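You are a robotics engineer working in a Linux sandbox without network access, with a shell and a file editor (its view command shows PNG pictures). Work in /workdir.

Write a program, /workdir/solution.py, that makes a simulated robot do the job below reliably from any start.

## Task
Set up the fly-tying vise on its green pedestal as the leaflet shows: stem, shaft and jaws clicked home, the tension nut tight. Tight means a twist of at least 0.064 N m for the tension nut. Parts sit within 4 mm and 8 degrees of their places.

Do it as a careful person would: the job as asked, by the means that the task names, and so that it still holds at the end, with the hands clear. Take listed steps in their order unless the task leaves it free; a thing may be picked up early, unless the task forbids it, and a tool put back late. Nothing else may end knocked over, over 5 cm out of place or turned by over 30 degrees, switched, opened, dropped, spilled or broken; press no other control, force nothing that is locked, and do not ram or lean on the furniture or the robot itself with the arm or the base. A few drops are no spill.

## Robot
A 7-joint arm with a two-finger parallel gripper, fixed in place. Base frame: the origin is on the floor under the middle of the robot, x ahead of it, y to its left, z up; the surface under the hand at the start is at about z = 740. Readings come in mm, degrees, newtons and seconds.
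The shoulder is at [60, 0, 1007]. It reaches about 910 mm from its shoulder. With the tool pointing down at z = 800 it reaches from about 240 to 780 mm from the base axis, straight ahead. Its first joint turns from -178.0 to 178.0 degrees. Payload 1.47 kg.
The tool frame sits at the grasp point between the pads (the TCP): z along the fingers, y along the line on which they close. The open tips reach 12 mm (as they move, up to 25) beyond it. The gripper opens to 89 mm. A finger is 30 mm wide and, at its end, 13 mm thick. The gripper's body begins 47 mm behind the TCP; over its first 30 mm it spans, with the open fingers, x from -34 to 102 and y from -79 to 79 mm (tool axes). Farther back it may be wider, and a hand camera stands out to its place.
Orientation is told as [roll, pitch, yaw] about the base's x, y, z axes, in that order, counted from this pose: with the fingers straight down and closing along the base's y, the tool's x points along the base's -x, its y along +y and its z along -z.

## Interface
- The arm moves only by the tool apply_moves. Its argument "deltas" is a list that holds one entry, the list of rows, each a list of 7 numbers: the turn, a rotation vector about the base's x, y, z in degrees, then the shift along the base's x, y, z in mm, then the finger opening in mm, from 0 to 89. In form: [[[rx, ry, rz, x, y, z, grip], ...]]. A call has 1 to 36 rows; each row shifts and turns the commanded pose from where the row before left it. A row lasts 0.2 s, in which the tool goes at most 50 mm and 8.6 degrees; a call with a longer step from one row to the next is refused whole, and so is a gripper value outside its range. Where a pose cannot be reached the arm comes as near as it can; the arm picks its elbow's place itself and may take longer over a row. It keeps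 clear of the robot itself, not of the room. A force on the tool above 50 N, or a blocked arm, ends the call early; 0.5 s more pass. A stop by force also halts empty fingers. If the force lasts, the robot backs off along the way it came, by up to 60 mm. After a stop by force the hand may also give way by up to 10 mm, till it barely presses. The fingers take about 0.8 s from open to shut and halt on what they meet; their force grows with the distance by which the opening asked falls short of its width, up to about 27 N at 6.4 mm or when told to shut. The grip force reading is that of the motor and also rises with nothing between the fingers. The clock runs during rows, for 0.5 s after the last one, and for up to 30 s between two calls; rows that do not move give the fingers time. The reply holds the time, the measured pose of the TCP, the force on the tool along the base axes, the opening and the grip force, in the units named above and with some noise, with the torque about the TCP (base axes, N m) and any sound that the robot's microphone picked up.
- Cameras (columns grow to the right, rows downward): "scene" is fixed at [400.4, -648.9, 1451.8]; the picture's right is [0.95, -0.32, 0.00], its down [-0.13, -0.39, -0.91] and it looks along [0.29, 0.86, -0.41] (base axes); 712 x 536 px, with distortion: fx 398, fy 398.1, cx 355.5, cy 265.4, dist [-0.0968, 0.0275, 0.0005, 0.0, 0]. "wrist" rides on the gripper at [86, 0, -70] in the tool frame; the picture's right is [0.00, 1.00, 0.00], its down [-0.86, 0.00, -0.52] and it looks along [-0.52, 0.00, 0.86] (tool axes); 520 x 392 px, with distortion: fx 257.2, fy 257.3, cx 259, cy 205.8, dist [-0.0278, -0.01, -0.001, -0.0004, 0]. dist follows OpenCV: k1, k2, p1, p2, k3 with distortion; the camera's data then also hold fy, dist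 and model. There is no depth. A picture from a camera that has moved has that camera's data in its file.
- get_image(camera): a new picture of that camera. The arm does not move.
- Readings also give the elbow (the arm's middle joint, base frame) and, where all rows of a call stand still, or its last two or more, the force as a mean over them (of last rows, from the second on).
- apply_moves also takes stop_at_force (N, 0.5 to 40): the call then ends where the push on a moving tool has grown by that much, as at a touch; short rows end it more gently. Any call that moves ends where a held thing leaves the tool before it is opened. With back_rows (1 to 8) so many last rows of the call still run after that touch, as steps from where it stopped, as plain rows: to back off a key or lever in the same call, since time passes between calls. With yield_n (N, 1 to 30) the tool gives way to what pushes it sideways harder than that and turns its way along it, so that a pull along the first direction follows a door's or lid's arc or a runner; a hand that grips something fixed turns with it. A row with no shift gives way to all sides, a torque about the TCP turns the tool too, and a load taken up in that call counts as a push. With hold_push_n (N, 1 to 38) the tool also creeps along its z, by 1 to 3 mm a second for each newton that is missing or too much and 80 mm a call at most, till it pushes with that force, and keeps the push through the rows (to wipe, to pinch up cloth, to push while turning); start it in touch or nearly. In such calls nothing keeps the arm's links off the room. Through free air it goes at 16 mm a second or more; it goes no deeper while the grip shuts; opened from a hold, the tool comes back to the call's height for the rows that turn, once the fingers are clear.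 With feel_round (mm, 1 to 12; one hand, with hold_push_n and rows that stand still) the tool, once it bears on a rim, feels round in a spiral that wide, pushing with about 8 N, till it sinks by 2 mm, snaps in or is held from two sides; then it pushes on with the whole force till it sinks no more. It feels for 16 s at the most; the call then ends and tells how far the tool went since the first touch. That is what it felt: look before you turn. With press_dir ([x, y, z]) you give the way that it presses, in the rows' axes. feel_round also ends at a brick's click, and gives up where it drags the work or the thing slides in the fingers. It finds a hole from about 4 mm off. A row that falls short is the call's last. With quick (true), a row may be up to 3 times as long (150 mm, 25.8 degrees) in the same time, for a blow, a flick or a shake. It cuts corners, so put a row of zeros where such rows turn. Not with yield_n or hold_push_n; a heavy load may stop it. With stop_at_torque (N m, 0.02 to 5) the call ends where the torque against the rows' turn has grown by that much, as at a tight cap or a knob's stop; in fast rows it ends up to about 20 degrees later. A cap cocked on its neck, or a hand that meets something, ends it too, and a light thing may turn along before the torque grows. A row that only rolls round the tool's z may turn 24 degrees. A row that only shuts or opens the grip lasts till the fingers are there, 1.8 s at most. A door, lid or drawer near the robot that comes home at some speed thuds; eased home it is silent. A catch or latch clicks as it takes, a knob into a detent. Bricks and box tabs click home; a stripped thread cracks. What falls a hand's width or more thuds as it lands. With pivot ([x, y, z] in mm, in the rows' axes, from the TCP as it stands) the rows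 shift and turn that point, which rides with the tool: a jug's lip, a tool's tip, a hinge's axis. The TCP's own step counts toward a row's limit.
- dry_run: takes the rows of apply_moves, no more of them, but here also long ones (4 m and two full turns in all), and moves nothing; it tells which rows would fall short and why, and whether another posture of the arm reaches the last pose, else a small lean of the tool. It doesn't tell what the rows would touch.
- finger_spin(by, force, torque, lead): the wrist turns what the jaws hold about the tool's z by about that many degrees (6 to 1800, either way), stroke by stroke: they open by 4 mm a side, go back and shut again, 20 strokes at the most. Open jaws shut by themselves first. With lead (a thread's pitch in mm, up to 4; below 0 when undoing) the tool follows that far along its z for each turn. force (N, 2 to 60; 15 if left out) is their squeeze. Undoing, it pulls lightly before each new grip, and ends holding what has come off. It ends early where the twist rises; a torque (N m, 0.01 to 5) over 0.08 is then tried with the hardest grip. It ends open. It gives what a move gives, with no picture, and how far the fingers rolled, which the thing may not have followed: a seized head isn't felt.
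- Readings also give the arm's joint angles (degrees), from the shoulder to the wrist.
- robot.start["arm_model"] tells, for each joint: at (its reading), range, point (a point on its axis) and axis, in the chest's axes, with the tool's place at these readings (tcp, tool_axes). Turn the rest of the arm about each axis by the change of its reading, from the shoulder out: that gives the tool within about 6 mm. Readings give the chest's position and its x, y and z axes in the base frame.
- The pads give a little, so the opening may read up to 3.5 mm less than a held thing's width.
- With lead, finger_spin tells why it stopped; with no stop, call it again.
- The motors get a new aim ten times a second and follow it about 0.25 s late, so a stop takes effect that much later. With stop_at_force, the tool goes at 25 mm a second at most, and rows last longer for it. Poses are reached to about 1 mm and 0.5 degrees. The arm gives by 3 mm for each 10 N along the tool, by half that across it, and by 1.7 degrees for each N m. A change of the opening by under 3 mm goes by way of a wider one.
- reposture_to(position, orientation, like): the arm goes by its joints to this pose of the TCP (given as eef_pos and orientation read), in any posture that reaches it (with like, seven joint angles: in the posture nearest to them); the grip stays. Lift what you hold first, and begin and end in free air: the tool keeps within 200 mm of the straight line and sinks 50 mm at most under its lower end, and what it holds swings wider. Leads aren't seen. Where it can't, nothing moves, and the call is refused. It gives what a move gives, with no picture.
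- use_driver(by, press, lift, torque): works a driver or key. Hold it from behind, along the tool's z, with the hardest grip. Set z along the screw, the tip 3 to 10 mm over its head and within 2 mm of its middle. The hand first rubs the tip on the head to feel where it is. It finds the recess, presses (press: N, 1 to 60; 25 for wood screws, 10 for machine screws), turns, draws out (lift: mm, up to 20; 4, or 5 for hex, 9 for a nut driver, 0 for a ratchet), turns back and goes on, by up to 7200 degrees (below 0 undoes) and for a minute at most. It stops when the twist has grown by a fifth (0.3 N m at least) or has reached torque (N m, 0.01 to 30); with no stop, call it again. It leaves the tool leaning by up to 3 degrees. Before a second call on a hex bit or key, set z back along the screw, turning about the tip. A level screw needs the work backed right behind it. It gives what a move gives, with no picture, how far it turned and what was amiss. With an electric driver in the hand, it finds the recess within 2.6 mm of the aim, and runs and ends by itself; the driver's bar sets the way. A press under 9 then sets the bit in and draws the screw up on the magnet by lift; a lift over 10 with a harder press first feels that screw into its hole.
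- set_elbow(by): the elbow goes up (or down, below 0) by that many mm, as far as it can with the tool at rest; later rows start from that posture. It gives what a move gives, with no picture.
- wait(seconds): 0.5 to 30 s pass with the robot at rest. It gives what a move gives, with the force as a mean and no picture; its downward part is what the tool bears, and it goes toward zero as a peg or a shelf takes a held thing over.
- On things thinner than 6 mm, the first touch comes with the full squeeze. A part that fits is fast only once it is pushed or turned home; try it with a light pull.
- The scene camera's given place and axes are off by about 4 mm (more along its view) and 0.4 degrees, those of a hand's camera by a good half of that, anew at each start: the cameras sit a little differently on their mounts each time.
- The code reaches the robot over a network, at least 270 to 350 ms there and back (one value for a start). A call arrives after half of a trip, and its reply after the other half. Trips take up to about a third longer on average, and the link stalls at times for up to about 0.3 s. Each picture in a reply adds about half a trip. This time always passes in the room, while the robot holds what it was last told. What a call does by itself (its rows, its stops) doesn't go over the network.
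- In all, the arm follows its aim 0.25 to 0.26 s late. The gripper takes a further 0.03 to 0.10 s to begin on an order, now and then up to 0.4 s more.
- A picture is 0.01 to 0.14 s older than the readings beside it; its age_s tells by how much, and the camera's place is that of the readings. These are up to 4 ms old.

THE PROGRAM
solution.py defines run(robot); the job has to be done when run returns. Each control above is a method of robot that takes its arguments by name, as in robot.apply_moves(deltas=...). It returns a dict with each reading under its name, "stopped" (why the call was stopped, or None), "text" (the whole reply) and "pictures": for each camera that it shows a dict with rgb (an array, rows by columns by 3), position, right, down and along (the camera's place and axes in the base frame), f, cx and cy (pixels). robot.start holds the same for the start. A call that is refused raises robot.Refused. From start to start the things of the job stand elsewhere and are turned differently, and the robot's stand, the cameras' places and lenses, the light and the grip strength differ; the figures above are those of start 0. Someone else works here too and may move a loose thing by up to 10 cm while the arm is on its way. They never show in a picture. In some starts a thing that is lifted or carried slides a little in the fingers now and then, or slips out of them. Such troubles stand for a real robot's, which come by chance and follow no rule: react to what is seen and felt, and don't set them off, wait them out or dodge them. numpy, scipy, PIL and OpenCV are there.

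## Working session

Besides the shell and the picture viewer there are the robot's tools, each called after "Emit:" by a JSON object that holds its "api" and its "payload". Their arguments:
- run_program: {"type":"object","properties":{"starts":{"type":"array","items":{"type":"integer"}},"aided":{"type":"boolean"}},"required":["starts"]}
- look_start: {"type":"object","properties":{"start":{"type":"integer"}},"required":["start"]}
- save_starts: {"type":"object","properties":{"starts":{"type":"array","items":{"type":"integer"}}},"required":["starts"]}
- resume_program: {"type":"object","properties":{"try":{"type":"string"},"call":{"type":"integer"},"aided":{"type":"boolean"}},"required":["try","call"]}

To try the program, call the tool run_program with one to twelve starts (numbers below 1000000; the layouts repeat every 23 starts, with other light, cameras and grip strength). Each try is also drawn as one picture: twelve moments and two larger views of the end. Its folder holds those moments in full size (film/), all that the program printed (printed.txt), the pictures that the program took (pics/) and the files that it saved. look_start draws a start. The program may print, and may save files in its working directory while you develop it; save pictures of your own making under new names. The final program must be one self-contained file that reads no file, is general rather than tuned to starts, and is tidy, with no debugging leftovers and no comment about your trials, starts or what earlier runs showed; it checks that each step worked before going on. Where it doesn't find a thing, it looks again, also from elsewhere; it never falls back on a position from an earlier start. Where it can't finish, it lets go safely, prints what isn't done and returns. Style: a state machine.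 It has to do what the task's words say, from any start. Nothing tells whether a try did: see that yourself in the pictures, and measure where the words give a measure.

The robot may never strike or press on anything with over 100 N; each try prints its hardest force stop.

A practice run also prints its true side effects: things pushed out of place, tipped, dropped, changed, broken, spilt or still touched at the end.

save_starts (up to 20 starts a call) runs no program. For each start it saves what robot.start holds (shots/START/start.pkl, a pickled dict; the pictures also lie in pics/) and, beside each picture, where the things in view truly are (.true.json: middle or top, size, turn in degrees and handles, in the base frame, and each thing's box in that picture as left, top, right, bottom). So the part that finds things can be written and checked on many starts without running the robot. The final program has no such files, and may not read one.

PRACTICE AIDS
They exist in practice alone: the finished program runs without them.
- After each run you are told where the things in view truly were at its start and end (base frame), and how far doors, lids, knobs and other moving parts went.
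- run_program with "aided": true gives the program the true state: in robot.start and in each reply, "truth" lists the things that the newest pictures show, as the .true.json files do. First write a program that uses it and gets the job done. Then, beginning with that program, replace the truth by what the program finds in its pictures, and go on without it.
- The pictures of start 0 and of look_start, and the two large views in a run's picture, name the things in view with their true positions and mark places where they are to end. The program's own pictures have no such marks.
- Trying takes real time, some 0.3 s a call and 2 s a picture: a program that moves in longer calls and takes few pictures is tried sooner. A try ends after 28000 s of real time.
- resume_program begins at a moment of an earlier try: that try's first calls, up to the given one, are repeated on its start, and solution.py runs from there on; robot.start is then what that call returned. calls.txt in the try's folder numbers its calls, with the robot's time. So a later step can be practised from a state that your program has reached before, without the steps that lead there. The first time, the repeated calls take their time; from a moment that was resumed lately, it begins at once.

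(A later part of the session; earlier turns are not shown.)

```bash
cd /workdir; cat src/c_vision.py; cat src/i_drag.py; cat dev/hook.py; cat dev/lg.sh dev/s.sh dev/ed.py
```

```text
# ---------------------------------------------------------------------------
# Pictures, and fitting a shape's edges to them.
# ---------------------------------------------------------------------------


class Picture:
    """A picture freed of distortion. Its camera sits at carrier @ mount; the
    mount is shared between pictures, so that calibrating it improves all."""

    def __init__(self, shot, carrier=None, mount=None, opening=None):
        self.focal = vec(shot["f"], shot.get("fy", shot["f"]))
        self.centre = vec(shot["cx"], shot["cy"])
        matrix = np.array([[self.focal[0], 0, shot["cx"]], [0, self.focal[1], shot["cy"]], [0, 0, 1]])
        self.size = vec(*shot["rgb"].shape[1::-1])
        maps = cv2.initUndistortRectifyMap(matrix, np.array(shot.get("dist", np.zeros(5)), float), None, matrix,
                                           shot["rgb"].shape[1::-1], cv2.CV_32FC1)
        self.rgb = cv2.remap(np.ascontiguousarray(shot["rgb"]), *maps, cv2.INTER_CUBIC,
                             borderMode=cv2.BORDER_REPLICATE)
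        if carrier is None:
            carrier, mount = pose(shot["position"], frame(shot["along"], vec(*shot["right"]))), np.eye(4)
        self.carrier, self.mount, self.opening = carrier, mount, opening
        self.maps = {}

    @property
    def camera(self):
        return self.carrier @ self.mount

    @property
    def eye(self):
        return self.camera[:3, 3]

    @cached_property
    def tones(self):
        """Colours on a scale that gives dark edges their due."""
        return cv2.GaussianBlur(np.sqrt(self.rgb.astype(np.float32) + 4) * 16, (0, 0), 0.6)

    @cached_property
    def logs(self):
        return np.log(cv2.GaussianBlur(self.rgb.astype(np.float32), (0, 0), 1.0) + 6)

    @cached_property
    def clear(self):
        """The pixels that the fingers leave free."""
        mask = np.zeros(self.rgb.shape[:2], np.uint8)
        mask[4:-4, 4:-4] = 1
        if self.opening is not None:
            for corners in box_corners(hand_boxes(self.opening)[:7]):
                corners[:, 2] = np.maximum(corners[:, 2], -55)
                pixels = self.project(apply(self.carrier, corners))[0]
                cv2.fillConvexPoly(mask, cv2.convexHull(np.round(pixels).astype(np.int32)), 0)
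        return cv2.erode(mask, np.ones((5, 5), np.uint8)).astype(bool)

    def edge_map(self, slack):
        """For each pixel and each of eight directions, from 0 to 255: is there
        an edge with that normal within so many pixels?"""
        if slack not in self.maps:
            dx, dy = (cv2.Sobel(self.tones, cv2.CV_32F, k, 1 - k, scale=1 / 8) for k in (1, 0))
            xx, yy, xy = (dx * dx).sum(2), (dy * dy).sum(2), (dx * dy).sum(2)
            power, normal = np.hypot(xx - yy, 2 * xy), np.arctan2(2 * xy, xx - yy)
            strength = 255 * power / (power + 50 + 0.5 * cv2.dilate(power, np.ones((3, 3)))) * 1.5
            disc = cv2.getStructuringElement(cv2.MORPH_ELLIPSE, (2 * slack + 1, 2 * slack + 1))
            layers = [strength * np.maximum(np.cos(normal - k * np.pi / 4), 0) ** 2 for k in range(8)]
            layers = [cv2.GaussianBlur(cv2.dilate(layer, disc), (0, 0), 0.3 + slack / 3) for layer in layers]
            self.maps[slack] = np.dstack(layers).astype(np.uint8)
        return self.maps[slack]

    def project(self, points):
        """Pixels of the points, and their depths."""
        camera = self.camera
        local = (points - camera[:3, 3]) @ camera[:3, :3]
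        return local[..., :2] / np.maximum(local[..., 2:], 1) * self.focal + self.centre, local[..., 2]

    def on_level(self, pixels, height):
        """Where the pixels' rays meet a level plane."""
        rays = np.c_[(pixels - self.centre) / self.focal, np.ones(len(pixels))] @ self.camera[:3, :3].T
        return self.eye + rays * ((height - self.eye[2]) / np.minimum(rays[:, 2:], -1e-3))

    def read(self, image, pixels):
        index = np.clip(np.round(pixels), 0, self.size - 1).astype(int)
        return image[index[..., 1], index[..., 0]]

    def shows(self, points):
        pixels, depth = self.project(points)
        return self.read(self.clear, pixels) & (depth > 20)

    def peaks(self, pixels, normals, reach):
        """Offsets and weights of the picture's edges along each normal."""
        steps = np.arange(-reach - 1, reach + 1.01, 0.5)
        tangents = np.c_[-normals[:, 1], normals[:, 0]]
        profile = 0
        for aside in (-1, 0, 1):
            places = ((pixels + aside * tangents)[:, None] + steps[:, None] * normals[:, None]).astype(np.float32)
            profile = profile + cv2.remap(self.tones, places, None, cv2.INTER_CUBIC,
                                          borderMode=cv2.BORDER_REPLICATE) / 3
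        slope = np.linalg.norm(profile[:, 2:] - profile[:, :-2], axis=2)
        before, here, after = slope[:, :-2], slope[:, 1:-1], slope[:, 2:]
        is_peak = (here > before) & (here >= after)
        offsets = steps[2:-2] + 0.25 * (before - after) / np.minimum(before - 2 * here + after, -1e-6)
        weights = here ** 2 / (here ** 2 + 100) * (0.3 + 0.7 * here / (here.max(1, keepdims=True) + 1e-6))
        return offsets * is_peak, weights * is_peak


ROUGH = ((9, 3.5), (7, 2.5), (5, 1.7), (4, 1.1), (3, 0.8))
FINE = ROUGH[2:]


def visible_edges(shape, at, picture, screens=()):
    """The shape's edge points that the picture shows, with their pixels and
    their normals in the picture. Screens are (shape, pose) pairs in the way."""
    eye = apply(inverse(at), picture.eye)
    points, tangents, exists = shape.edges(eye)
    points, tangents = points[exists], tangents[exists]
    placed = apply(at, points)
    pixels, depth = picture.project(placed)
    along = picture.project(placed + 0.1 * tangents @ at[:3, :3].T)[0] - pixels
    keep = picture.shows(placed) & (np.linalg.norm(along, axis=1) * depth > 0.025 * picture.focal[0])
    keep[keep] = ~shape.hides(points[keep], eye)
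    for other, other_at in screens:
        back = inverse(other_at)
        keep[keep] = ~other.hides(apply(back, placed[keep]), apply(back, picture.eye), -0.4)
    along = unit(along[keep])
    return placed[keep], pixels[keep], np.c_[-along[:, 1], along[:, 0]]


@dataclass
class Match:
    at: np.ndarray
    score: float
    evidence: list      # for each picture: edge points, normals, and how well each agrees

    def own_score(self, rivals):
        """The score without the edges that other things account for."""
        total, count = 0.0, 5
        for picture, points, normals, agreement in self.evidence:
            pixels, depth = picture.project(points)
            own = np.ones(len(points), bool)
            for shape, at in rivals:
                _, theirs, their_normals = visible_edges(shape, at, picture)
                close = cdist(pixels, theirs) < np.maximum(1.3 * picture.focal[0] / depth, 2.0)[:, None]
                own &= ~(close & (np.abs(normals @ their_normals.T) > 0.8)).any(1)
            total, count = total + agreement[own].sum(), count + len(points)
        return total / count


def fit(shape, guess, spread, pictures, screens=(), schedule=ROUGH, calibrate=False, pivot=(0, 0, 0)):
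    """Moves the shape until its edges lie on the pictures' edges. The spread tells
    how far it may be from the guess: three shifts, and three turns about its pivot.
    With calibrate, the camera's mount on the hand is corrected as well."""
    at = guess.copy()
    limits = np.r_[spread, (2, 2, 3, 0.3, 0.3, 0.3) if calibrate else [1e-4] * 6, [0.25] * 3 * len(pictures)]
    total = np.zeros(len(limits))
    for reach, sigma in schedule:
        rows, offsets, weights, shown = [], [], [], []
        for k, picture in enumerate(pictures):
            points, pixels, normals = visible_edges(shape, at, picture, screens)
            if len(points) < 4:
                continue
            axes, depth = picture.camera[:3, :3], picture.project(points)[1]
            pull = np.c_[normals * picture.focal, -(normals * (pixels - picture.centre)).sum(1)] / depth[:, None]
            pull = pull @ axes.T
            row = np.zeros((len(points), len(limits)))
            row[:, :6] = np.c_[pull, np.radians(np.cross(points - apply(at, pivot), pull))]
            row[:, 6:12] = -np.c_[pull @ axes, np.radians(np.cross(points - picture.eye, pull)) @ axes]
            row[:, 12 + 3 * k:15 + 3 * k] = -pull
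            slack = row[:, 12:] @ total[12:]
            offset, weight = picture.peaks(pixels + slack[:, None] * normals, normals, reach)
            rows.append(row), offsets.append(offset), weights.append(weight), shown.append((picture, points, normals))
        if not rows:
            return Match(guess, 0.0, [])
        rows, offsets, weights = np.vstack(rows), np.vstack(offsets), np.vstack(weights)
        stiffness, change = 6 * sigma ** 2 / limits ** 2, np.zeros(len(limits))
        for _ in range(8):
            belief = weights * np.exp(-0.5 * ((offsets - (rows @ change)[:, None]) / sigma) ** 2)
            belief /= belief.sum(1, keepdims=True) + 0.1
            change = np.linalg.solve(rows.T @ (rows * belief.sum(1)[:, None]) + np.diag(stiffness),
                                     rows.T @ (belief * offsets).sum(1) - stiffness * total)
        total += change
        at = shift(change[:3]) @ turn(change[3:6], norm(change[3:6]), apply(at, pivot)) @ at
        if calibrate:
            pictures[0].mount[:] = pictures[0].mount @ pose(change[6:9], rotation(change[9:12]))
    agreement = (weights * np.exp(-0.5 * ((offsets - (rows @ change)[:, None]) / 0.8) ** 2)).max(1)
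    shares = np.split(agreement, np.cumsum([len(points) for _, points, _ in shown]))
    return Match(at, agreement.sum() / (len(agreement) + 5), [(*each, share) for each, share in zip(shown, shares)])


def rate(shape, poses, pictures, slack):
    """How well the shape's edges agree with the pictures in each of the poses,
    if they may be off by the slack."""
    total, count = np.zeros(len(poses)), np.full(len(poses), 0.3)
    middles = poses[:, :3, :3] @ shape.middle + poses[:, :3, 3]
    for picture in pictures:
        distances = np.linalg.norm(middles - picture.eye, axis=1)
        chosen = np.flatnonzero(picture.shows(middles) & (distances < 480))
        if not len(chosen):
            continue
        edges = picture.edge_map(int(np.clip(round(slack * picture.focal[0] / distances[chosen].mean()), 0, 6)))
        for some in np.array_split(chosen, len(chosen) // 1000 + 1):
            local = (inverse(picture.camera) @ poses[some]).astype(np.float32)
            axes = local[:, :3, :3]
            sights = np.einsum("nij,ni->nj", poses[some, :3, :3], picture.eye - middles[some]).astype(np.float32)
            outlines = shape.outlines[(sights @ SIGHTS.T).argmax(1)]
            points, tangents = axes @ outlines[:, :3] + local[:, :3, 3:], axes @ outlines[:, 3:]
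            rays = points[:, :2] / np.maximum(points[:, 2:], 1)
            along = tangents[:, :2] - rays * tangents[:, 2:]
            normal = (np.arctan2(along[:, 0], -along[:, 1]) * np.float32(8 / np.pi) + np.float32(8.5)).astype(int) & 7
            column, row = (np.clip(rays[:, k] * float(picture.focal[k]) + float(picture.centre[k] + 0.5), 0,
                                   float(picture.size[k] - 1)).astype(int) for k in (0, 1))
            seen, weight = picture.clear[row, column], np.minimum(1, 300 / distances[some]) ** 2
            total[some] += weight * (edges[row, column, normal] * seen).mean(1) / 255
            count[some] += weight * seen.mean(1)
    return total / count


def polish(shape, at, spread, pictures, slacks=(3, 2, 2, 1, 1)):
    """The best rated pose near a guess, and its rating."""
    for k, slack in enumerate(slacks):
        poses = wobbled(at, vec(*spread) * 0.65 ** k, 250, shape.middle)
        ratings = rate(shape, poses, pictures, slack)
        at = poses[ratings.argmax()]
    return at, ratings.max()


def grid(reach, step):
    line = np.arange(-int(reach / step), int(reach / step) + 1) * float(step)
    return np.stack(np.meshgrid(line, line, [0]), -1).reshape(-1, 3)


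def scattered(poses, offsets):
    """Each of the poses shifted by each of the offsets."""
    result = np.repeat(np.array(poses)[:, None], len(offsets), 1)
    result[..., :3, 3] += offsets
    return result.reshape(-1, 4, 4)


def search(shape, guess, reach, turns, pictures, step=2.0):
    """The best level shift within reach, with the best of the turns."""
    poses = scattered([turn(Z, angle, guess[:3, 3]) @ guess for angle in turns], grid(reach, step))
    return poses[rate(shape, poses, pictures, step / 2).argmax()]
# ---------------------------------------------------------------------------
# Planning how to slide the pedestal so that the hand can reach both ends of
# the shaft. It is too heavy to lift; pulled sideways at a handle, it swings
# about a point on the far side of its middle.
# ---------------------------------------------------------------------------


@dataclass(eq=False)
class Handle:
    spot: np.ndarray        # where the finger tips go
    across: np.ndarray
    width: float

    @property
    def outward(self):
        return unit(self.spot * (1, 1, 0))

    def swing(self, angle):
        return turn(Z, angle, -105 * self.outward)

    def tools(self):
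        return [pose(self.spot + tip_reach(self.width) * Z, frame(-Z, side * np.cross(self.across, Z)))
                for side in (1, -1)]


AT_SOCKET = Handle(vec(*SOCKET[:2], 19), Y, 21.8)
AT_RING = Handle(vec(*RING[:2], 17.4), unit(np.cross(Z, RING)), 25.6)
DRAGS = ([(handle, handle.swing(angle)) for handle in (AT_SOCKET, AT_RING) for angle in (6, -6)]
         + [(AT_SOCKET, shift(step * AT_SOCKET.outward)) for step in (12, -12)])


@cache
def level_strain(reach, angle):
    """The strain of a level hand at the shaft's nut end, with the pedestal so
    far from the shoulder and turned so far from its line."""
    pedestal = shift(SHOULDER[0] + reach, 0, TABLE) @ turn(Z, angle)
    found = [reachable(World(), tool, [tool @ shift(0, 0, -60)]) for side in (Z, -Z)
             for tool in [pedestal @ pose(AXLE + 50 * X, frame(-X, side))]]
    return min([each[0] for each in found if each] + [99])


def well_turned(at, tolerance):
    line = (at[:3, 3] - SHOULDER)[:2]
    angle = abs(wrap(bearing(at[:3, 0]) - bearing(line)))
    return all(level_strain(15 * round(norm(line) / 15), 3 * round((angle + off) / 3)) < 1.5
               for off in (-tolerance, tolerance))


def awkward_parts(world, at, names):
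    """Those of the named parts that could not be put on with the pedestal there."""
    world = world.copy()
    world.move_pedestal(at)
    for part in PARTS.values():
        if part.name not in world.mounted:
            if part.name in names and part.name in world.poses and not plan_fitting(world, part, grasps(part), np.inf):
                yield part.name
            world.mount(part.name, at @ part.goal)


def plan_drags(world):
    """The least dragging that turns the pedestal well and leaves the holders
    in reach: the steps as (handle, pose after it), and the parts in the way."""
    start = world.poses["pedestal"]
    loose = [name for name in PARTS if name in world.poses and name not in world.mounted and not world.in_holder(name)]
    held = [name for name in HOLDERS if world.in_holder(name)]
    fixed = world.copy()
    for name in loose:
        fixed.drop(name)
    clouds = [np.vstack([fixed.cloud(("pedestal", *world.mounted)), world.border])]
    clouds += [apply(world.poses[name], world.shapes[name].cloud) for name in loose]
    owners = np.repeat(np.arange(len(clouds)), [len(cloud) for cloud in clouds])
    points = np.vstack(clouds)
    keep = np.unique(np.c_[np.round(points / (6, 6, 30)), owners], axis=0, return_index=True)[1]
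    keep = keep[np.linalg.norm(points[keep] - start[:3, 3], axis=1) < 420]
    points, owners = points[keep], owners[keep]

    def clearances(at, handle):
        local = apply(inverse(at), points)
        beside = np.linalg.norm(np.maximum(np.abs(local[:, :2]) - PEDESTAL_SIZE[:2] / 2, 0), axis=1)
        hand = np.linalg.norm(local[:, :2] - handle.spot[:2], axis=1) - 80
        return np.where(local[:, 2] > 70, hand, beside)

    queue, visited, refused = [(0.0, 0, start, [], frozenset())], set(), []
    while queue and len(visited) < 40000 and len(refused) < 15:
        cost, _, at, steps, touched = heapq.heappop(queue)
        if well_turned(at, 12 if steps else 6) and not any(
                np.less(gap(at, other), (25, 10)).all() for other, _ in refused):
            plan = steps, [loose[owner - 1] for owner in touched]
            if not any(awkward_parts(fixed, at, held)):
                return plan
            refused.append((at, plan))
        for handle, motion in DRAGS:
            there = at @ motion
            key = (*np.round(there[:2, 3] / 8), round(bearing(there[:3, 0]) / 3), handle)
            if key in visited:
                continue
            visited.add(key)
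            distances, before = clearances(there, handle), clearances(at, handle)
            room = distances[owners == 0].min(initial=99)
            if room >= min(12, before[owners == 0].min(initial=99) + 0.5):
                now = touched | set(owners[(distances < 14) & (owners > 0)])
                more = 1 + 3 * (not steps or steps[-1][0] is not handle) + 10 * len(now - touched) + max(0, 22 - room) / 6
                heapq.heappush(queue, (cost + more, len(visited), there, steps + [(handle, there)], now))
    return refused[0][1] if refused else ([], [])
import pickle, time, os, traceback, sys
np.set_printoptions(suppress=True,linewidth=200,precision=2)
TN={'red spool':'thread spool','yellow spool':'thread spool','stacker cup':'stacker cup','stacker funnel':'stacker funnel','stem':'vise stem','stop collar':'stop collar','bobbin cradle':'bobbin cradle','spacer sleeve':'spacer sleeve','sight arm':'sight plate arm','sight plate':'sight plate','head':'vise head','shaft':'rotary shaft','washer':'friction washer','crank':'crank handle','tension nut':'tension nut','jaws':'vise jaw','pedestal':'vise pedestal'}
def L(*a):
    with open('log.txt','a') as f: print(*a,file=f)
def fmt(at): return '%s r%s'%(at[:3,3].round(1),rotvec(at).round(1))
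def extra(reply):
    keys=('time_s','eef_pos','orientation','contact_force','moment','opening','gripper_force','joint angles','elbow','chest','mean force','joints allow')
    return ' | '.join(l[:200] for l in reply['text'].split('\n') if l.strip() and not l.startswith(keys))
DRAW=[]
def snap(tag,shape,at,pictures,screens=(),S=300):
    ims=[]
    for p in pictures[:4]:
        _,uv,_=visible_edges(shape,at,p,screens)
        allv=p.project(apply(at,shape.cloud))[0]; allv=np.clip(allv,0,p.size)
        c=(allv.max(0)+allv.min(0))/2; k=S/((allv.max(0)-allv.min(0)).max()+60)
        M=np.array([[-k,0,S/2+k*c[0]],[0,-k,S/2+k*c[1]]]); im=cv2.warpAffine(p.rgb[:,:,::-1].copy(),M,(S,S),flags=cv2.INTER_CUBIC)
        im=(255*(im/255.)**.7).astype(np.uint8)
        for u in uv@M[:,:2].T+M[:,2]: cv2.circle(im,(int(u[0]*8),int(u[1]*8)),5,(0,255,0),-1,cv2.LINE_AA,3)
        cv2.putText(im,'%d %s'%(R.n,tag),(3,14),0,.45,(0,255,255),1); ims.append(im)
    cv2.imwrite('f%04d_%s.jpg'%(R.n,tag.replace(' ','_')),np.hstack(ims),[1,88])
class Recorder:
    def __init__(s,robot,n):
        s.r=robot; s.start=robot.start; s.Refused=robot.Refused; s.n=n; s.last=[]; s.t=0
        if n: s.start=s.wait(seconds=.5)
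    def __getattr__(s,name):
        def call(**k):
            try: d=getattr(s.r,name)(**k)
            except s.r.Refused as e: s.n+=1; L('  ',s.n,name,'REFUSED',e,{x:np.round(y,1) for x,y in k.items() if x!='deltas'}); raise
            s.n+=1
            if d.get('truth'): s.last=d['truth']
            if name!='get_image':
                s.t=d['time_s']; e=extra(d)
                a={x:y for x,y in k.items() if x not in('deltas','press_dir')}
                if 'deltas' in k: a['sum']=np.array(k['deltas'][0])[:,3:6].sum(0).round(1).tolist(); a['n']=len(k['deltas'][0]); a['grip']=round(k['deltas'][0][-1][6],1)
                if name=='reposture_to': a=''
                if J.held is not None and J.transfer and not J.parking and name!='reposture_to':
                    axes=Rotation.from_euler("xyz",d["orientation"],degrees=True).as_matrix()@TOOL_DOWN
                    o=(J.transfer.goal-blend(forward(vec(*d['joint angles']))[0],pose(d['eef_pos'],axes),.2)@J.held)[:3,3]; l=o@J.transfer.way
                    e='left %.1f side %s '%(l,(o-l*J.transfer.way).round(1))+e
                L('  ',s.n,name[:5],str(a).replace("'",''),'t',d['time_s'],d['eef_pos'],'F',d['contact_force'],'op',d['opening'],e)
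            return d
        return call
def truth(name,at):
    if name not in TN or not R.last: return ''
    c=apply(at,(PARTS[name].shape if name in PARTS else PEDESTAL).middle); T=[t for t in R.last if t['name']==TN[name]]
    if not T: return 'no truth'
    t=min(T,key=lambda t:norm(c-t['centre'])); return 'err %s'%(c-t['centre']).round(1)
def dump(tag,pictures,**more):
    pickle.dump(([{k:v for k,v in q.__dict__.items() if k in('focal','centre','size','rgb','carrier','mount','opening')} for q in pictures],freeze(J),more),open('p%04d_%s.pkl'%(R.n,tag.replace(' ','_')),'wb'))
def freeze(J):
    w=J.world
    d={k:v for k,v in J.__dict__.items() if k in('ahead','last_seen','to_park','avoid','parking','turned','stale','fast','faults')}
    return d,{k:v for k,v in w.__dict__.items() if k not in('shapes','cache')},J.arm.mount,J.arm.clicks
def thaw(J,z):
    d,wd,mount,J.arm.clicks=z; J.__dict__.update(d); J.world.__dict__.update(wd); J.arm.mount[:]=mount
    J.world.shapes={n:PARTS[n].shape if n in PARTS else {**BOARDS,'pedestal':PEDESTAL,'leaflet':LEAFLET}[n] for n in J.world.poses}
_measure=Job.measure
def measure(s,name,guesses,spread,pictures):
    m=_measure(s,name,guesses,spread,pictures); shape=PARTS[name].shape if name in PARTS else s.world.shapes[name]
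    rel=''
    if name in PARTS and STATE[0]!='take': g=s.world.poses['pedestal']; rel='rel %s r%s'%(((inverse(g)@m.at)[:3,3]-PARTS[name].goal[:3,3]).round(1),rotvec(inverse(g)@m.at@inverse(PARTS[name].goal)).round(1))
    L(' measure',name,'%.2f'%m.score,'moved',(m.at-guesses[0])[:3,3].round(1),rotvec(m.at@inverse(guesses[0])).round(1),rel,truth(name,m.at),len(pictures))
    if name!='pedestal' or m.score<.5: snap(STATE[0]+' '+name,shape,m.at,pictures,s.world.screens(apply(m.at,shape.middle),(name,)))
    if m.score<.36 and STATE[0]!='take': dump(STATE[0]+' '+name,pictures,guesses=guesses)
    return m
Job.measure=measure
_close=close_match
def close_match(part,world,pictures):
    m=_close(part,world,pictures); g=world.poses[part.name]
    L(' close',part.name,'%.2f'%m.score,fmt(m.at),'moved',(apply(m.at,part.shape.middle)-apply(g,part.shape.middle)).round(1),'tilt %.0f'%angle_between(m.at[:3,2],Z),truth(part.name,m.at),len(pictures))
    snap('find '+part.name,part.shape,m.at,pictures,world.screens(apply(m.at,part.shape.middle),(part.name,)))
    if m.score<.45: dump('find '+part.name,pictures)
    return m
_slid=Job.slid
def slid(s):
    old=s.seen_held; P=[]; sh=s.sight_held
    s.sight_held=lambda:(P.extend(sh()),P)[1]
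    try: r=_slid(s)
    finally: del s.sight_held
    m=s.fit_held(old,(.01,.2,3,.1,4,.1),P); T=[t for t in R.last if t['name']==TN[s.part.name]]; c=apply(s.arm.tool@s.held,s.part.shape.middle)
    tr=(s.arm.tool[:3,:3].T@(min(T,key=lambda t:norm(c-t['centre']))['centre']-c)).round(1) if T else ''
    L(' slid',r,'true',tr,'%.2f/%.2f'%(m.score,s.fit_held(old,(.05,.05,.01,.1,.2,.1),P).score),(m.at-old)[:3,3].round(1),rotvec(m.at@inverse(old)).round(1),'ref-held',(old-s.held)[:3,3].round(1),rotvec(old@inverse(s.held)).round(1),'->',(s.seen_held-old)[:3,3].round(1),rotvec(s.seen_held@inverse(old)).round(1))
    snap('held '+s.part.name,s.part.shape,s.seen_held,P)
    if r: dump('held '+s.part.name,P,old=old)
    return r
Job.slid=slid
_stock=take_stock
def take_stock(world,pictures,calibrate):
    if not calibrate or len(pictures)>16: dump('survey',pictures)
    _stock(world,pictures,calibrate); L(' stock',len(pictures),'missing',[n for n in PARTS if n not in world.poses],'leaflet' in world.poses)
_parts=find_parts
def find_parts(names,pictures,world,cells,any_way_up):
    if STATE[0]=='hunt': dump('hunt',pictures,cells=cells,names=names)
    _parts(names,pictures,world,cells,any_way_up)
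    if STATE[0]=='hunt': L(' hunt',names,[fmt(world.poses[n]) for n in names if n in world.poses])
STATE=['']
def wrap_state(name):
    f=getattr(Job,name)
    def g(s):
        STATE[0]=name; c=time.process_time()
        if name in('choose','turn_pedestal') and s.held is None: pickle.dump(freeze(s),open('ck%04d.pkl'%R.n,'wb'))
        L('>',R.n,name,s.part and s.part.name,'cpu %.0f'%c)
        if name=='choose' and STOP and STOP in s.world.mounted: raise SystemExit
        try: r=f(s)
        except Setback as e: L('! SETBACK',R.n,name,s.part and s.part.name,e); raise
        if name=='calibrate': L(' mount',fmt(inverse(CAMERA_MOUNT)@s.arm.mount),'ped',fmt(s.world.poses['pedestal']),truth('pedestal',s.world.poses['pedestal']))
        if name=='plan' and s.transfer: T=s.transfer; L(' plan','park' if s.parking else 'fit','g%.1f c%.1f'%(T.grasp.cost,T.cost),'lean %.0f/%.0f'%(angle_between((T.at@T.grasp.tool)[:3,2],-Z) if T.at is not None else -1,angle_between((T.goal@T.grasp.tool)[:3,2],-Z)),'short',T.short,'w',T.grasp.width,fmt(T.grasp.tool),'%.0fs'%(time.process_time()-c))
        if name=='turn_pedestal': L(' drags',''.join('S' if h is AT_SOCKET else 'R' for h,_ in s.drags),'park',s.to_park,'%.0fs'%(time.process_time()-c))
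        return r
    g.__name__=name; setattr(Job,name,g)
for name in 'find_pedestal survey calibrate choose aim find hunt plan take carry lay_down put_on tighten let_go check regrip press_down straighten turn_pedestal drag recover inspect give_up finish'.split(): wrap_state(name)
RESUME=None; STOP=None
def run(robot):
    global R,J
    J=Job.__new__(Job); J.held=None
    R=Recorder(robot,int(RESUME[-8:-4]) if RESUME else 0); J.__init__(R); t=time.time()
    if RESUME:
        thaw(J,pickle.load(open(RESUME,'rb'))); J.find_pedestal=J.choose
    try: J.run()
    except SystemExit: pass
    except Exception: L(traceback.format_exc()); print(traceback.format_exc()[-900:])
    print('calls',R.n,'t %.0f cpu %.0f real %.0f'%(R.t,time.process_time(),time.time()-t))
#!/bin/sh
# lg.sh dir [from-call] : log without plain repostures
awk -v from=${2:-0} -v to=${3:-99999} '/^>/{n=$2} n>=from && n<=to' /workdir/runs/$1/log.txt | grep -v '^   [0-9]* repos .* op [0-9.]* $' | grep -v "sum: \[0.0, 0.0, 0.0\], n: 1, grip: 89" | sed 's/stop_at_force/saf/; s/sum: \[0.0, 0.0, 0.0\], //; s/the commanded pose is now the measured one//; s/hold_push_n/push/' | cut -c1-${W:-240}
#!/bin/sh
# s.sh dir [from] [to]: brief log
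W=${W:-190} /workdir/dev/lg.sh "$@" | grep -v "n: 1, grip\|push: 1,\|^> .* \(choose\|aim\|plan\|let_go\|carry\|take\|find\|check\|put_on\) \|saf: 8.*op [0-9.]* \(left.*\] \)\?$\|saf: 4.*op [0-9.]* $\|slid False\|measure [a-z ]* 0.[4-9].* 1$\|saf: 2,.*in row 1\|lay_down\|saf: 3.*op [0-9.]* \(stopped in row 2.*\)\?$\|measure pedestal 0.[5-9]\|wait {"
def sub(f,*pairs):
    f='/workdir/'+f; s=open(f).read()
    for a,b in zip(pairs[::2],pairs[1::2]):
        assert s.count(a)==1,(f,s.count(a),a[:70]); s=s.replace(a,b)
    open(f,'w').write(s)
def method(name,text,f='src/j_job.py',indent='    '):
    import re
    f='/workdir/'+f; s=open(f).read()
    m=re.search(r'^%sdef %s\(.*?(?=^%s[^\s)]|^\S|\Z)'%(indent,name,indent),s,re.S|re.M); assert m,name
    old=m.group(0); tail=old[len(old.rstrip('\n')):]
    open(f,'w').write(s[:m.start()]+text.strip('\n')+tail+s[m.end():] if text else s[:m.start()]+s[m.end():])
def function(f,name,text): method(name,text,f,'')
```

```bash
cd /workdir; cat src/b_kinematics.py; grep -n "^def \|^class \|    def " src/a_geom.py; ls runs | tail -12; ls runs/036_start10 | head -20
```

```text
# ---------------------------------------------------------------------------
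# The arm's kinematics and the hand's shape.
# ---------------------------------------------------------------------------

SHOULDER = vec(60, 0, 1007)
UPPER_ARM, FOREARM = vec(52.5, 0, 293), vec(-77.5, 0, 342.6)
WRIST_TO_FLANGE, FLANGE_TO_TCP = vec(-76, 0, 97), vec(0, 0, 149.8)
TOOL_TWIST = np.diag([-1.0, -1, 1])
TOOL_DOWN = np.diag([-1.0, 1, -1])
JOINT_LOW = vec(-170, -110, -170, 3, -170, -90, -170)
JOINT_HIGH = vec(170, 112, 170, 165, 170, 170, 170)
CAMERA_MOUNT = pose((85.5, 0, -70.3), rotation((-24.368, -24.367, 87.587)))
WIDE_OPEN = 89.0


def about(axis, angles):
    """Rotation matrices about y or z, one for each angle."""
    cos, sin = np.cos(np.radians(angles)), np.sin(np.radians(angles))
    result = np.zeros(np.shape(angles) + (3, 3))
    i, j, k = (2, 0, 1) if axis == "y" else (0, 1, 2)
    result[..., i, i] = result[..., j, j] = cos
    result[..., j, i], result[..., i, j], result[..., k, k] = sin, -sin, 1
    return result


def forward(joints):
    """The tool's pose and the places of shoulder, elbow, wrist and flange."""
    q = np.moveaxis(np.asarray(joints, float), -1, 0)
    upper = about("z", q[0]) @ about("y", q[1]) @ about("z", q[2])
    fore = upper @ about("y", q[3])
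    hand = fore @ about("z", q[4]) @ about("y", q[5])
    elbow = SHOULDER + upper @ UPPER_ARM
    wrist = elbow + fore @ FOREARM
    flange = wrist + hand @ WRIST_TO_FLANGE
    tool = np.zeros(q.shape[1:] + (4, 4))
    tool[..., :3, :3] = hand @ about("z", q[6]) @ TOOL_TWIST
    tool[..., :3, 3], tool[..., 3, 3] = flange + hand @ FLANGE_TO_TCP, 1
    return tool, np.stack([SHOULDER + 0 * elbow, elbow, wrist, flange], -2)


def triad(first, second):
    side = unit(np.cross(first, second))
    return np.stack([first, side, np.cross(first, side)], -1)


def postures(tool, rolls=np.arange(-168.0, 169, 2)):
    """The joint angles that reach the pose, for each angle of the last joint."""
    hand = tool[:3, :3] @ TOOL_TWIST @ about("z", -rolls)
    reach = tool[:3, 3] - hand @ (WRIST_TO_FLANGE + FLANGE_TO_TCP) - SHOULDER
    a, b = norm(UPPER_ARM), norm(FOREARM)
    bend = ((reach ** 2).sum(1) - a * a - b * b) / (2 * a * b)
    q4 = angle_between(UPPER_ARM, FOREARM) + np.degrees(np.arccos(np.clip(bend, -1, 1)))
    elbow = about("y", q4)
    line, own_line = unit(reach), unit(UPPER_ARM + elbow @ FOREARM)
    cos = (own_line * elbow[:, :, 2]).sum(1)
    sin = np.sqrt(1 - cos ** 2)
    lean = (hand[:, :, 1] * line).sum(1)
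    u = unit(hand[:, :, 1] - lean[:, None] * line)
    swivel = -cos * lean / np.maximum(sin * np.sqrt(1 - lean ** 2), 1e-9)
    keep = np.tile((np.abs(bend) < 0.985) & (np.abs(swivel) < 1), 2)
    if not keep.any():
        return np.zeros((0, 7))
    aside = np.cross(line, u) * np.sqrt(np.maximum(1 - swivel ** 2, 0))[:, None]
    fore = np.vstack([cos[:, None] * line + sin[:, None] * (swivel[:, None] * u + s * aside) for s in (1, -1)])[keep]
    index = np.tile(np.arange(len(rolls)), 2)[keep]
    upper = triad(line[index], fore) @ triad(own_line[index], elbow[index, :, 2]).transpose(0, 2, 1)
    rest = (upper @ elbow[index]).transpose(0, 2, 1) @ hand[index]
    q = np.degrees(np.c_[np.arctan2(upper[:, 1, 2], upper[:, 0, 2]), np.arccos(np.clip(upper[:, 2, 2], -1, 1)),
                         np.arctan2(upper[:, 2, 1], -upper[:, 2, 0]), np.radians(q4[index]),
                         np.arctan2(-rest[:, 0, 1], rest[:, 1, 1]), np.arctan2(-rest[:, 2, 0], rest[:, 2, 2]),
                         np.radians(rolls[index])])
    q = np.vstack([q, wrap(q * vec(1, -1, 1, 1, 1, 1, 1) + vec(180, 0, 180, 0, 0, 0, 0))])
    return q[((q > JOINT_LOW) & (q < JOINT_HIGH)).all(1)]


def strain(joints):
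    """How awkward postures are: elbow out to the side, joints near their ends."""
    places = forward(joints)[1]
    line = unit(places[..., 2, :] - SHOULDER)
    out = places[..., 1, :] - SHOULDER
    out = unit(out - line * (out * line).sum(-1, keepdims=True))
    swivel = np.degrees(np.arccos(np.clip((out * unit(Z - line * line[..., 2:])).sum(-1), -1, 1)))
    room = np.minimum(joints - JOINT_LOW, JOINT_HIGH - joints)
    return ((swivel / 45) ** 2 + (np.maximum(0, 1 - room / 25) ** 2).sum(-1) + (joints[..., 2] / 90) ** 2
            + (joints[..., 4] / 130) ** 2 + (np.maximum(0, 60 - joints[..., 3]) / 20) ** 2)


def tip_reach(opening):
    """How far the finger tips stand beyond the TCP."""
    return np.sqrt(55 ** 2 - ((opening - 19) / 2) ** 2) - 29.8


def hand_boxes(opening):
    """The hand as boxes in the tool frame: rows of low and high corners. The
    first four are the pads and their backs."""
    tip, half = tip_reach(opening), opening / 2
    fingers = [(-15, half, tip - 38, 15, half + 6, tip), (-15, half + 6, tip - 45, 15, half + 13, tip - 8),
               (-15, half, -50, 15, half + 27, tip - 38)]
    mirrored = [(x0, -y1, z0, x1, -y0, z1) for x0, y0, z0, x1, y1, z1 in fingers]
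    body = [(-15, -84, -90, 15, 84, -45), (-37, -52, -150, 37, 52, -47), (-52, -35, -125, -30, 35, -80),
            (30, -18, -110, 114, 18, -62)]
    return np.array(fingers[:2] + mirrored[:2] + [fingers[2], mirrored[2]] + body, float).reshape(-1, 2, 3)


def box_distances(boxes, points):
    """Signed distances, boxes by points."""
    outside = np.maximum(boxes[:, None, 0] - points, points - boxes[:, None, 1])
    return np.linalg.norm(np.maximum(outside, 0), axis=2) + np.minimum(outside.max(2), 0)


def box_corners(boxes):
    choice = np.array([(i, j, k) for i in (0, 1) for j in (0, 1) for k in (0, 1)])
    return boxes[:, choice, np.arange(3)]
23:def vec(*values):
27:def norm(v):
31:def unit(v):
36:def wrap(angle):
40:def heading(angle):
44:def bearing(v):
48:def angle_between(a, b):
52:def rotation(rotvec):
56:def rotvec(matrix):
60:def pose(position=(0, 0, 0), axes=None):
68:def shift(*offset):
72:def turn(axis, angle, about=(0, 0, 0)):
77:def inverse(at):
81:def apply(at, points):
85:def frame(z_axis, x_hint=None):
94:def blend(first, second, share):
99:def gap(first, second):
104:def wobbled(at, spread, count, centre=(0, 0, 0)):
114:def spread_directions(count):
123:def stations(length, spacing):
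128:class Shape:
132:    def __init__(self, spacing=1.5):
140:    def skin(self, points):
144:    def line(self, start, end):
151:    def loop(self, corners):
156:    def square(self, centre, axis, side):
160:    def circle(self, centre, axis, radius):
167:    def box(self, centre, size, edges=True, at=np.eye(4)):
181:    def rod(self, start, end, radius, end_radius=None, rims="", edges=True):
206:    def tube(self, start, end, radius, bore):
211:    def edges(self, eye):
227:    def hides(self, points, eye, grow=-0.1):
240:    def middle(self):
244:    def radius(self):
248:    def outlines(self):
260:    def distance(self, points):
034_start19
034_start20
034_start21
034_start22
035_start1
035_start3
036_start1
036_start10
036_start2
036_start3
036_start5
036_start6
calls.txt
ck0053.pkl
ck0101.pkl
ck0145.pkl
ck0192.pkl
ck0231.pkl
ck0244.pkl
ck0303.pkl
ck0365.pkl
ck0399.pkl
ck0400.pkl
ck0433.pkl
ck0490.pkl
ck0537.pkl
ck0548.pkl
ck0559.pkl
ck0597.pkl
ck0642.pkl
ck0686.pkl
ck0730.pkl
```

```bash
cd /workdir; grep -n "SETBACK" runs/036_start2/log.txt | head -5; grep -n "SETBACK" runs/036_start10/log.txt | head -12;  grep -n "SETBACK" runs/036_start1/log.txt | head -4; grep -h REFUSED runs/036_start*/log.txt | cut -c1-330 | head -12
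```

```text
515:! SETBACK 504 check spacer sleeve there is no place to look from
520:! SETBACK 505 aim spacer sleeve there is no place to look from
525:! SETBACK 506 aim spacer sleeve there is no place to look from
529:! SETBACK 507 survey spacer sleeve there is no place to look from
534:! SETBACK 508 aim spacer sleeve there is no place to look from
249:! SETBACK 243 take stem no clear way for the arm
416:! SETBACK 398 check bobbin cradle there is no place to look from
421:! SETBACK 399 aim bobbin cradle there is no place to look from
426:! SETBACK 400 aim bobbin cradle there is no place to look from
537:! SETBACK 547 aim bobbin cradle the pedestal is not where it was
552:! SETBACK 558 aim bobbin cradle the pedestal is not where it was
565:! SETBACK 567 aim bobbin cradle the pedestal is not where it was
556:! SETBACK 491 find stacker cup there is no place to look from
561:! SETBACK 492 aim stacker cup there is no place to look from
   411 reposture_to REFUSED it found no way there; nothing moved {'position': array([ 205.1, -257.5,  946.9]), 'orientation': array([  0. ,  12. , 119.4]), 'like': array([-57.9, -45.7,  -2.6, 161. ,  -2.5,  52.6,   2. ])}
   462 reposture_to REFUSED it found no way there; nothing moved {'position': array([ 175.8, -255.5,  946.9]), 'orientation': array([  0. ,  12. , 114.4]), 'like': array([-63.1, -50. ,  -2.4, 163.1,  -2.5,  54.9,   2. ])}
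   515 reposture_to REFUSED it found no way there; nothing moved {'position': array([ 186.6, -256.6,  946.9]), 'orientation': array([ -0. ,  12. , 116.3]), 'like': array([-61.2, -48.4,  -2.5, 162.3,  -2.5,  54. ,   2. ])}
   575 reposture_to REFUSED it found no way there; nothing moved {'position': array([ 183.2, -256.3,  946.9]), 'orientation': array([ -0. ,  12. , 115.7]), 'like': array([-61.7, -48.9,  -2.4, 162.6,  -2.5,  54.3,   2. ])}
   664 reposture_to REFUSED it found no way there; nothing moved {'position': array([ 168.1, -254.4,  946.9]), 'orientation': array([ -0.,  12., 113.]), 'like': array([-64.5, -51.2,  -2.4, 163.6,  -2.5,  55.6,   2. ])}
   708 reposture_to REFUSED it found no way there; nothing moved {'position': array([ 178.3, -255.8,  946.9]), 'orientation': array([  0. ,  12. , 114.8]), 'like': array([-62.6, -49.6,  -2.4, 162.9,  -2.5,  54.7,   2. ])}
   844 reposture_to REFUSED it found no way there; nothing moved {'position': array([ 185.5, -256.5,  946.9]), 'orientation': array([  0. ,  12. , 116.1]), 'like': array([-61.3, -48.5,  -2.5, 162.4,  -2.5,  54.1,   2. ])}
   835 reposture_to REFUSED it found no way there; nothing moved {'position': array([ 204.1, -235.4,  946.9]), 'orientation': array([  0. ,  12. , 121.5]), 'like': array([-56. , -51.4,  -2.4, 163.7,  -2.4,  55.7,   2. ])}
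   174 reposture_to REFUSED it found no way there; nothing moved {'position': array([ 456.3,  433.3, 1044.8]), 'orientation': array([  0., -50.,  30.]), 'like': array([ 19. ,  17.6,  52.4, 102.4, 110.1, -42.3,  80. ])}
```

```bash
cd /workdir; W=200 dev/lg.sh 036_start2 492 505; echo ----; W=200 dev/lg.sh 036_start10 231 244;  echo; W=200 dev/lg.sh 036_start10 365 400
```

```text
> 495 carry spacer sleeve cpu 64
 slid False true [ 0.9 -0.   0.7] 0.46/0.44 [ 0.  -0.   0.3] [-0.   0.2 -0. ] ref-held [ 0.1 -0.1  0. ] [ 0.  -0.2 -0. ] -> [0. 0. 0.] [0. 0. 0.]
> 499 put_on spacer sleeve cpu 64
   500 apply {push: 4, n: 36, grip: 0.0} t 872.7 [515.3, -42.9, 876.9] F [-0.6, -0.3, 0.4] op 15.8 left 10.9 side [-0.2  0.2  0. ] 
   501 apply {push: 4, n: 8, grip: 0.0} t 875.1 [515.6, -41.5, 866.3] F [-1.3, 0.2, 4.4] op 15.8 left -0.0 side [-0.2  0.2  0. ] 
> 501 let_go spacer sleeve cpu 64
   502 apply {push: 1, n: 4, grip: 0.0} t 876.7 [515.5, -41.5, 866.4] F [-0.2, -0.4, 0.7] op 15.8 left -0.1 side [ 0.2 -0.   0. ] 
   503 apply {n: 1, grip: 24.8} t 878.0 [515.5, -41.5, 866.4] F [0.5, 0.8, 0.4] op 24.8 
   504 apply {saf: 8, sum: [0.0, -0.2, 45.0], n: 10, grip: 24.8} t 880.8 [516.2, -41.2, 909.5] F [0.6, 0.3, -0.5] op 24.8 
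> 504 check spacer sleeve cpu 64
! SETBACK 504 check spacer sleeve there is no place to look from
> 504 recover spacer sleeve cpu 65
   505 wait {seconds: 0.5} t 882.4 [516.1, -41.2, 909.4] F [-0.4, -0.2, -0.4] op 24.8 
> 505 choose spacer sleeve cpu 65
> 505 aim spacer sleeve cpu 65
! SETBACK 505 aim spacer sleeve there is no place to look from
> 505 recover spacer sleeve cpu 65
   506 wait {seconds: 0.5} t 883.9 [516.1, -41.2, 909.5] F [0.3, 0.5, -0.4] op 24.8 
----
> 231 choose stacker funnel cpu 28
> 231 turn_pedestal stem cpu 28
 drags  park [] 11s
> 231 choose stem cpu 39
> 231 aim stem cpu 39
> 231 find stem cpu 39
 close stem 0.65 [519.6 305.6 748. ] r[  0.1   0.3 -89.9] moved [ 0.2  1.  -0.2] tilt 0 err [-0.3  0.2 -0.4] 3
> 242 plan stem cpu 39
 plan fit g0.0 c0.0 lean 0/0 short 0 w 9.3 [  0.    0.  136.2] r[127.3 127.3   0. ] 0s
> 242 take stem cpu 39
   243 apply {n: 1, grip: 18.3} t 409.9 [520.3, 291.3, 915.5] F [0.1, -0.3, 0.0] op 18.6 
! SETBACK 243 take stem no clear way for the arm
> 243 recover stem cpu 39
   244 wait {seconds: 0.5} t 411.2 [520.3, 291.3, 915.5] F [-0.9, 0.0, 0.2] op 18.6 
> 244 choose stem cpu 39
> 244 aim stem cpu 39
 measure pedestal 0.70 moved [ 0.1 -0.2 -0. ] [-0.   0.  -0.1]  err [ 0.3 -0.4 -0.2] 3

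> 365 choose stop collar cpu 49
> 365 aim bobbin cradle cpu 49
 measure stem 0.68 moved [ 0.2  0.1 -0.1] [0. 0. 0.] rel [ 0.7 -0.2 -0.3] r[ 0.  -0.1  0. ] err [-0.3  0.5 -0.7] 3
> 373 find bobbin cradle cpu 49
 close bobbin cradle 0.54 [617.1 -26.4 740.6] r[ 1.8 -2.8 66. ] moved [ 0.4  1.  -1.2] tilt 3 err [ 0.7  1.  -0.5] 3
> 382 plan bobbin cradle cpu 50
 plan fit g0.0 c0.4 lean 3/0 short 16 w 19.6 [ 0.   0.  26.4] r[  0. 180.   0.] 0s
> 382 take bobbin cradle cpu 50
   383 apply {n: 1, grip: 28.6} t 634.8 [588.6, -85.1, 884.2] F [0.3, -0.3, -0.6] op 28.4 
 measure bobbin cradle 0.64 moved [-0.1 -0.3  0.3] [-0.1 -0.  -0. ]  err [ 0.6  0.9 -0. ] 1
   386 apply {saf: 4, sum: [0.9, 2.0, -39.9], n: 14, grip: 28.6} t 641.1 [615.0, -29.4, 769.9] F [-0.6, 0.3, 0.9] op 28.4 
   387 apply {saf: 2, sum: [0.1, 0.2, -8.2], n: 12, grip: 28.6} t 644.1 [616.9, -28.2, 765.5] F [0.0, -0.4, 0.8] op 28.4 stopped in row 11: the force on the tool changed by as much as was asked; the c
   388 apply {n: 1, grip: 0.0} t 645.4 [616.8, -28.3, 765.7] F [0.0, -0.4, 0.1] op 18.4 
   390 apply {saf: 8, sum: [0.0, 0.0, 45.0], n: 16, grip: 0.0} t 650.0 [615.7, -28.4, 810.8] F [-0.2, -0.7, -0.4] op 18.4 left -41.1 side [-195.7   -6.    -0. ] 
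> 390 carry bobbin cradle cpu 50
 slid False true [ 1.3  1.3 -0.4] 0.64/0.64 [-0.   0.1  0. ] [-0.  -0.2 -0. ] ref-held [-0.2  0.2 -0. ] [-0.1 -0.1  0.4] -> [0. 0. 0.] [0. 0. 0.]
> 393 put_on bobbin cradle cpu 50
   394 apply {push: 4, n: 36, grip: 0.0} t 661.8 [421.6, -31.8, 877.6] F [-0.3, -0.5, -0.3] op 18.4 left 26.0 side [-0.2 -0.5 -0. ] 
   395 apply {push: 4, n: 10, grip: 0.0} t 664.6 [421.3, -33.6, 862.3] F [0.2, 0.3, 1.1] op 18.4 left 9.9 side [-0.  -0.1 -0. ] 
> 395 let_go bobbin cradle cpu 50
   396 apply {push: 1, n: 4, grip: 0.0} t 666.3 [421.1, -33.7, 862.3] F [0.3, 0.9, 0.8] op 18.4 left 9.9 side [0.  0.5 0. ] 
   397 apply {n: 1, grip: 28.6} t 667.5 [421.1, -33.7, 862.3] F [0.9, -0.8, 0.7] op 28.8 
   398 apply {saf: 8, sum: [0.2, -0.1, 45.0], n: 9, grip: 28.6} t 670.2 [420.6, -33.3, 906.3] F [-0.2, -0.2, 0.3] op 28.8 
> 398 check bobbin cradle cpu 50
! SETBACK 398 check bobbin cradle there is no place to look from
> 398 recover bobbin cradle cpu 50
   399 wait {seconds: 0.5} t 671.8 [420.6, -33.3, 906.3] F [-0.2, -0.1, 0.2] op 28.8 
> 399 choose bobbin cradle cpu 50
> 399 aim bobbin cradle cpu 50
! SETBACK 399 aim bobbin cradle there is no place to look from
> 399 recover bobbin cradle cpu 50
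   400 wait {seconds: 0.5} t 673.3 [420.6, -33.3, 906.3] F [0.6, -0.1, 0.5] op 28.8 
> 400 choose bobbin cradle cpu 50
> 400 aim bobbin cradle cpu 50
! SETBACK 400 aim bobbin cradle there is no place to look from
> 400 recover bobbin cradle cpu 50
   401 wait {seconds: 0.5} t 674.8 [420.6, -33.3, 906.3] F [0.1, -0.2, -0.2] op 28.8 
```

```bash
cd /workdir; awk '/^>/{n=$2} n>=400 && n<=401' runs/036_start10/log.txt | cut -c1-150 | head -24;  W=170 dev/s.sh 036_start10 402 770 | head -70
```

```text
> 400 choose bobbin cradle cpu 50
> 400 aim bobbin cradle cpu 50
! SETBACK 400 aim bobbin cradle there is no place to look from
> 400 recover bobbin cradle cpu 50
   401 wait {seconds: 0.5} t 674.8 [420.6, -33.3, 906.3] F [0.1, -0.2, -0.2] op 28.8 
> 401 survey bobbin cradle cpu 50
   402 repos  t 676.9 [391.5, 69.5, 988.2] F [-0.4, -0.5, 0.1] op 28.8 
   403 repos  t 678.9 [317.3, 144.8, 1057.4] F [0.8, 0.4, 0.6] op 28.8 
   404 repos  t 680.3 [318.2, 143.6, 947.6] F [0.4, -0.1, -0.8] op 28.8 
   405 apply {sum: [0.0, 0.0, 0.0], n: 1, grip: 89.0} t 682.0 [318.2, 143.7, 947.3] F [0.4, 0.0, 0.2] op 88.9 
   407 repos  t 684.2 [355.7, -3.6, 946.4] F [0.4, 0.0, -0.6] op 88.9 
   409 repos  t 686.3 [314.1, -150.2, 946.5] F [0.1, -0.4, 0.3] op 88.9 
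   411 reposture_to REFUSED it found no way there; nothing moved {'position': array([ 205.1, -257.5,  946.9]), 'orientation': array([  0. ,  12. , 119
   412 repos  t 689.0 [280.0, -374.6, 944.8] F [0.3, -0.2, -0.1] op 88.9 
   414 repos  t 690.9 [403.7, -262.6, 943.6] F [-0.1, 0.1, 0.3] op 88.9 
   416 repos  t 693.0 [477.4, -116.2, 943.3] F [0.0, -0.2, -0.2] op 88.9 
   418 repos  t 695.0 [489.9, 49.7, 944.0] F [-0.7, 0.7, -0.6] op 88.9 
   420 repos  t 697.8 [440.7, 205.0, 942.1] F [0.0, -0.1, -0.8] op 88.9 
   422 repos  t 700.6 [553.9, 249.4, 943.8] F [0.3, 0.2, 0.4] op 88.9 
   424 repos  t 703.3 [605.9, 96.5, 943.5] F [-0.3, 1.1, -0.2] op 88.9 
   426 repos  t 705.2 [609.1, -66.9, 943.9] F [0.7, -0.9, 0.4] op 88.9 
   428 repos  t 707.5 [564.9, -224.9, 943.7] F [0.1, 0.5, 0.2] op 88.9 
   430 repos  t 710.5 [477.6, -362.7, 942.2] F [-0.4, 0.2, 0.8] op 88.9 
   432 repos  t 712.9 [354.2, -469.2, 942.7] F [-0.3, 0.3, 0.7] op 88.9 
 measure stem 0.68 moved [-0.2  0.  -0.3] [ 0.1  0.1 -0. ] rel [ 0.6  0.  -0.6] r[ 0.2 -0.1 -0. ] err [-0.1  0.4 -1. ] 3
> 449 hunt bobbin cradle cpu 64
 hunt ['bobbin cradle'] []
> 460 survey bobbin cradle cpu 66
   462 reposture_to REFUSED it found no way there; nothing moved {'position': array([ 175.8, -255.5,  946.9]), 'orientation': array([  0. ,  12. , 114.4]), 'like': array(
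 stock 14 missing ['bobbin cradle'] True
 measure stem 0.67 moved [-0.2  0.9  0.1] [0.1 0.  0. ] rel [ 1.5  0.4 -0.5] r[ 0.2 -0.2  0. ] err [-0.3  0.8 -0.9] 3
> 507 hunt bobbin cradle cpu 78
> 507 survey bobbin cradle cpu 78
   515 reposture_to REFUSED it found no way there; nothing moved {'position': array([ 186.6, -256.6,  946.9]), 'orientation': array([ -0. ,  12. , 116.3]), 'like': array(
 stock 14 missing ['bobbin cradle'] True
 measure pedestal 0.13 moved [-0.9  3.3  0. ] [0.  0.  0.6]  err [ 15.5 -97.5  -0.2] 3
 measure pedestal 0.15 moved [-2.4 -2.   0. ] [ 0.  -0.  -1.6]  err [ 26.  -74.8  -0.2] 3
 measure pedestal 0.30 moved [ 0.3 -0.1  0. ] [-0.   0.  -0.7]  err [-40.3   7.1  -0.2] 3
! SETBACK 547 aim bobbin cradle the pedestal is not where it was
> 547 recover bobbin cradle cpu 91
 measure pedestal 0.10 moved [ 2.1 -6.  -0. ] [-0.  -0.   0.7]  err [  18.5 -106.8   -0.2] 3
 measure pedestal 0.12 moved [-0.9 -0.2  0. ] [ 0.   0.  -0.3]  err [ -4.5 -93.   -0.2] 3
 measure pedestal 0.31 moved [-2.4 -1.4  0. ] [0.  0.  1.3]  err [-55.    5.8  -0.2] 3
! SETBACK 558 aim bobbin cradle the pedestal is not where it was
> 558 recover bobbin cradle cpu 93
 measure pedestal 0.12 moved [ 0.7 -3.1  0. ] [-0.  -0.   3.2]  err [  18.1 -107.9   -0.2] 3
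 measure pedestal 0.18 moved [-3.8 -0.6  0. ] [ 0.   0.  -1.4]  err [ -16.4 -123.4   -0.2] 3
 measure pedestal 0.29 moved [ 3.2 -0.2 -0. ] [ 0.   0.  -3.3]  err [-48.4   3.   -0.2] 3
! SETBACK 567 aim bobbin cradle the pedestal is not where it was
> 567 recover bobbin cradle cpu 94
> 568 survey bobbin cradle cpu 94
   575 reposture_to REFUSED it found no way there; nothing moved {'position': array([ 183.2, -256.3,  946.9]), 'orientation': array([ -0. ,  12. , 115.7]), 'like': array(
 stock 14 missing ['bobbin cradle'] True
 measure stem 0.68 moved [-0.  -0.8  0.2] [-0.  -0.1 -0. ] rel [ 0.9 -0.2 -0.2] r[ 0.1 -0.2 -0. ] err [ 0.1 -0.2 -0.7] 3
> 611 hunt bobbin cradle cpu 107
> 611 survey bobbin cradle cpu 107
 stock 15 missing ['bobbin cradle'] True
 measure stem 0.67 moved [-0.2 -0.2 -0.1] [-0.1  0.1 -0. ] rel [ 0.6 -0.1 -0.4] r[ 0.1 -0.1 -0. ] err [-0.1  0.  -0.8] 3
> 656 hunt bobbin cradle cpu 122
> 656 survey bobbin cradle cpu 122
   664 reposture_to REFUSED it found no way there; nothing moved {'position': array([ 168.1, -254.4,  946.9]), 'orientation': array([ -0.,  12., 113.]), 'like': array([-6
 stock 14 missing ['bobbin cradle'] True
 measure stem 0.67 moved [-0.   0.5  0.1] [ 0.1 -0.1 -0. ] rel [ 0.9  0.3 -0.3] r[ 0.1 -0.3  0. ] err [-0.   0.1 -0.8] 3
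> 700 hunt bobbin cradle cpu 136
> 700 survey bobbin cradle cpu 136
   708 reposture_to REFUSED it found no way there; nothing moved {'position': array([ 178.3, -255.8,  946.9]), 'orientation': array([  0. ,  12. , 114.8]), 'like': array(
 stock 14 missing ['bobbin cradle'] True
 measure stem 0.67 moved [1.1 0.2 0.3] [ 0. -0.  0.] rel [ 1.9 -0.3  0. ] r[ 0.1 -0.3 -0. ] err [ 0.4 -0.1 -0.4] 3
> 744 hunt bobbin cradle cpu 151
> 744 survey bobbin cradle cpu 151
 stock 15 missing ['bobbin cradle'] True
```

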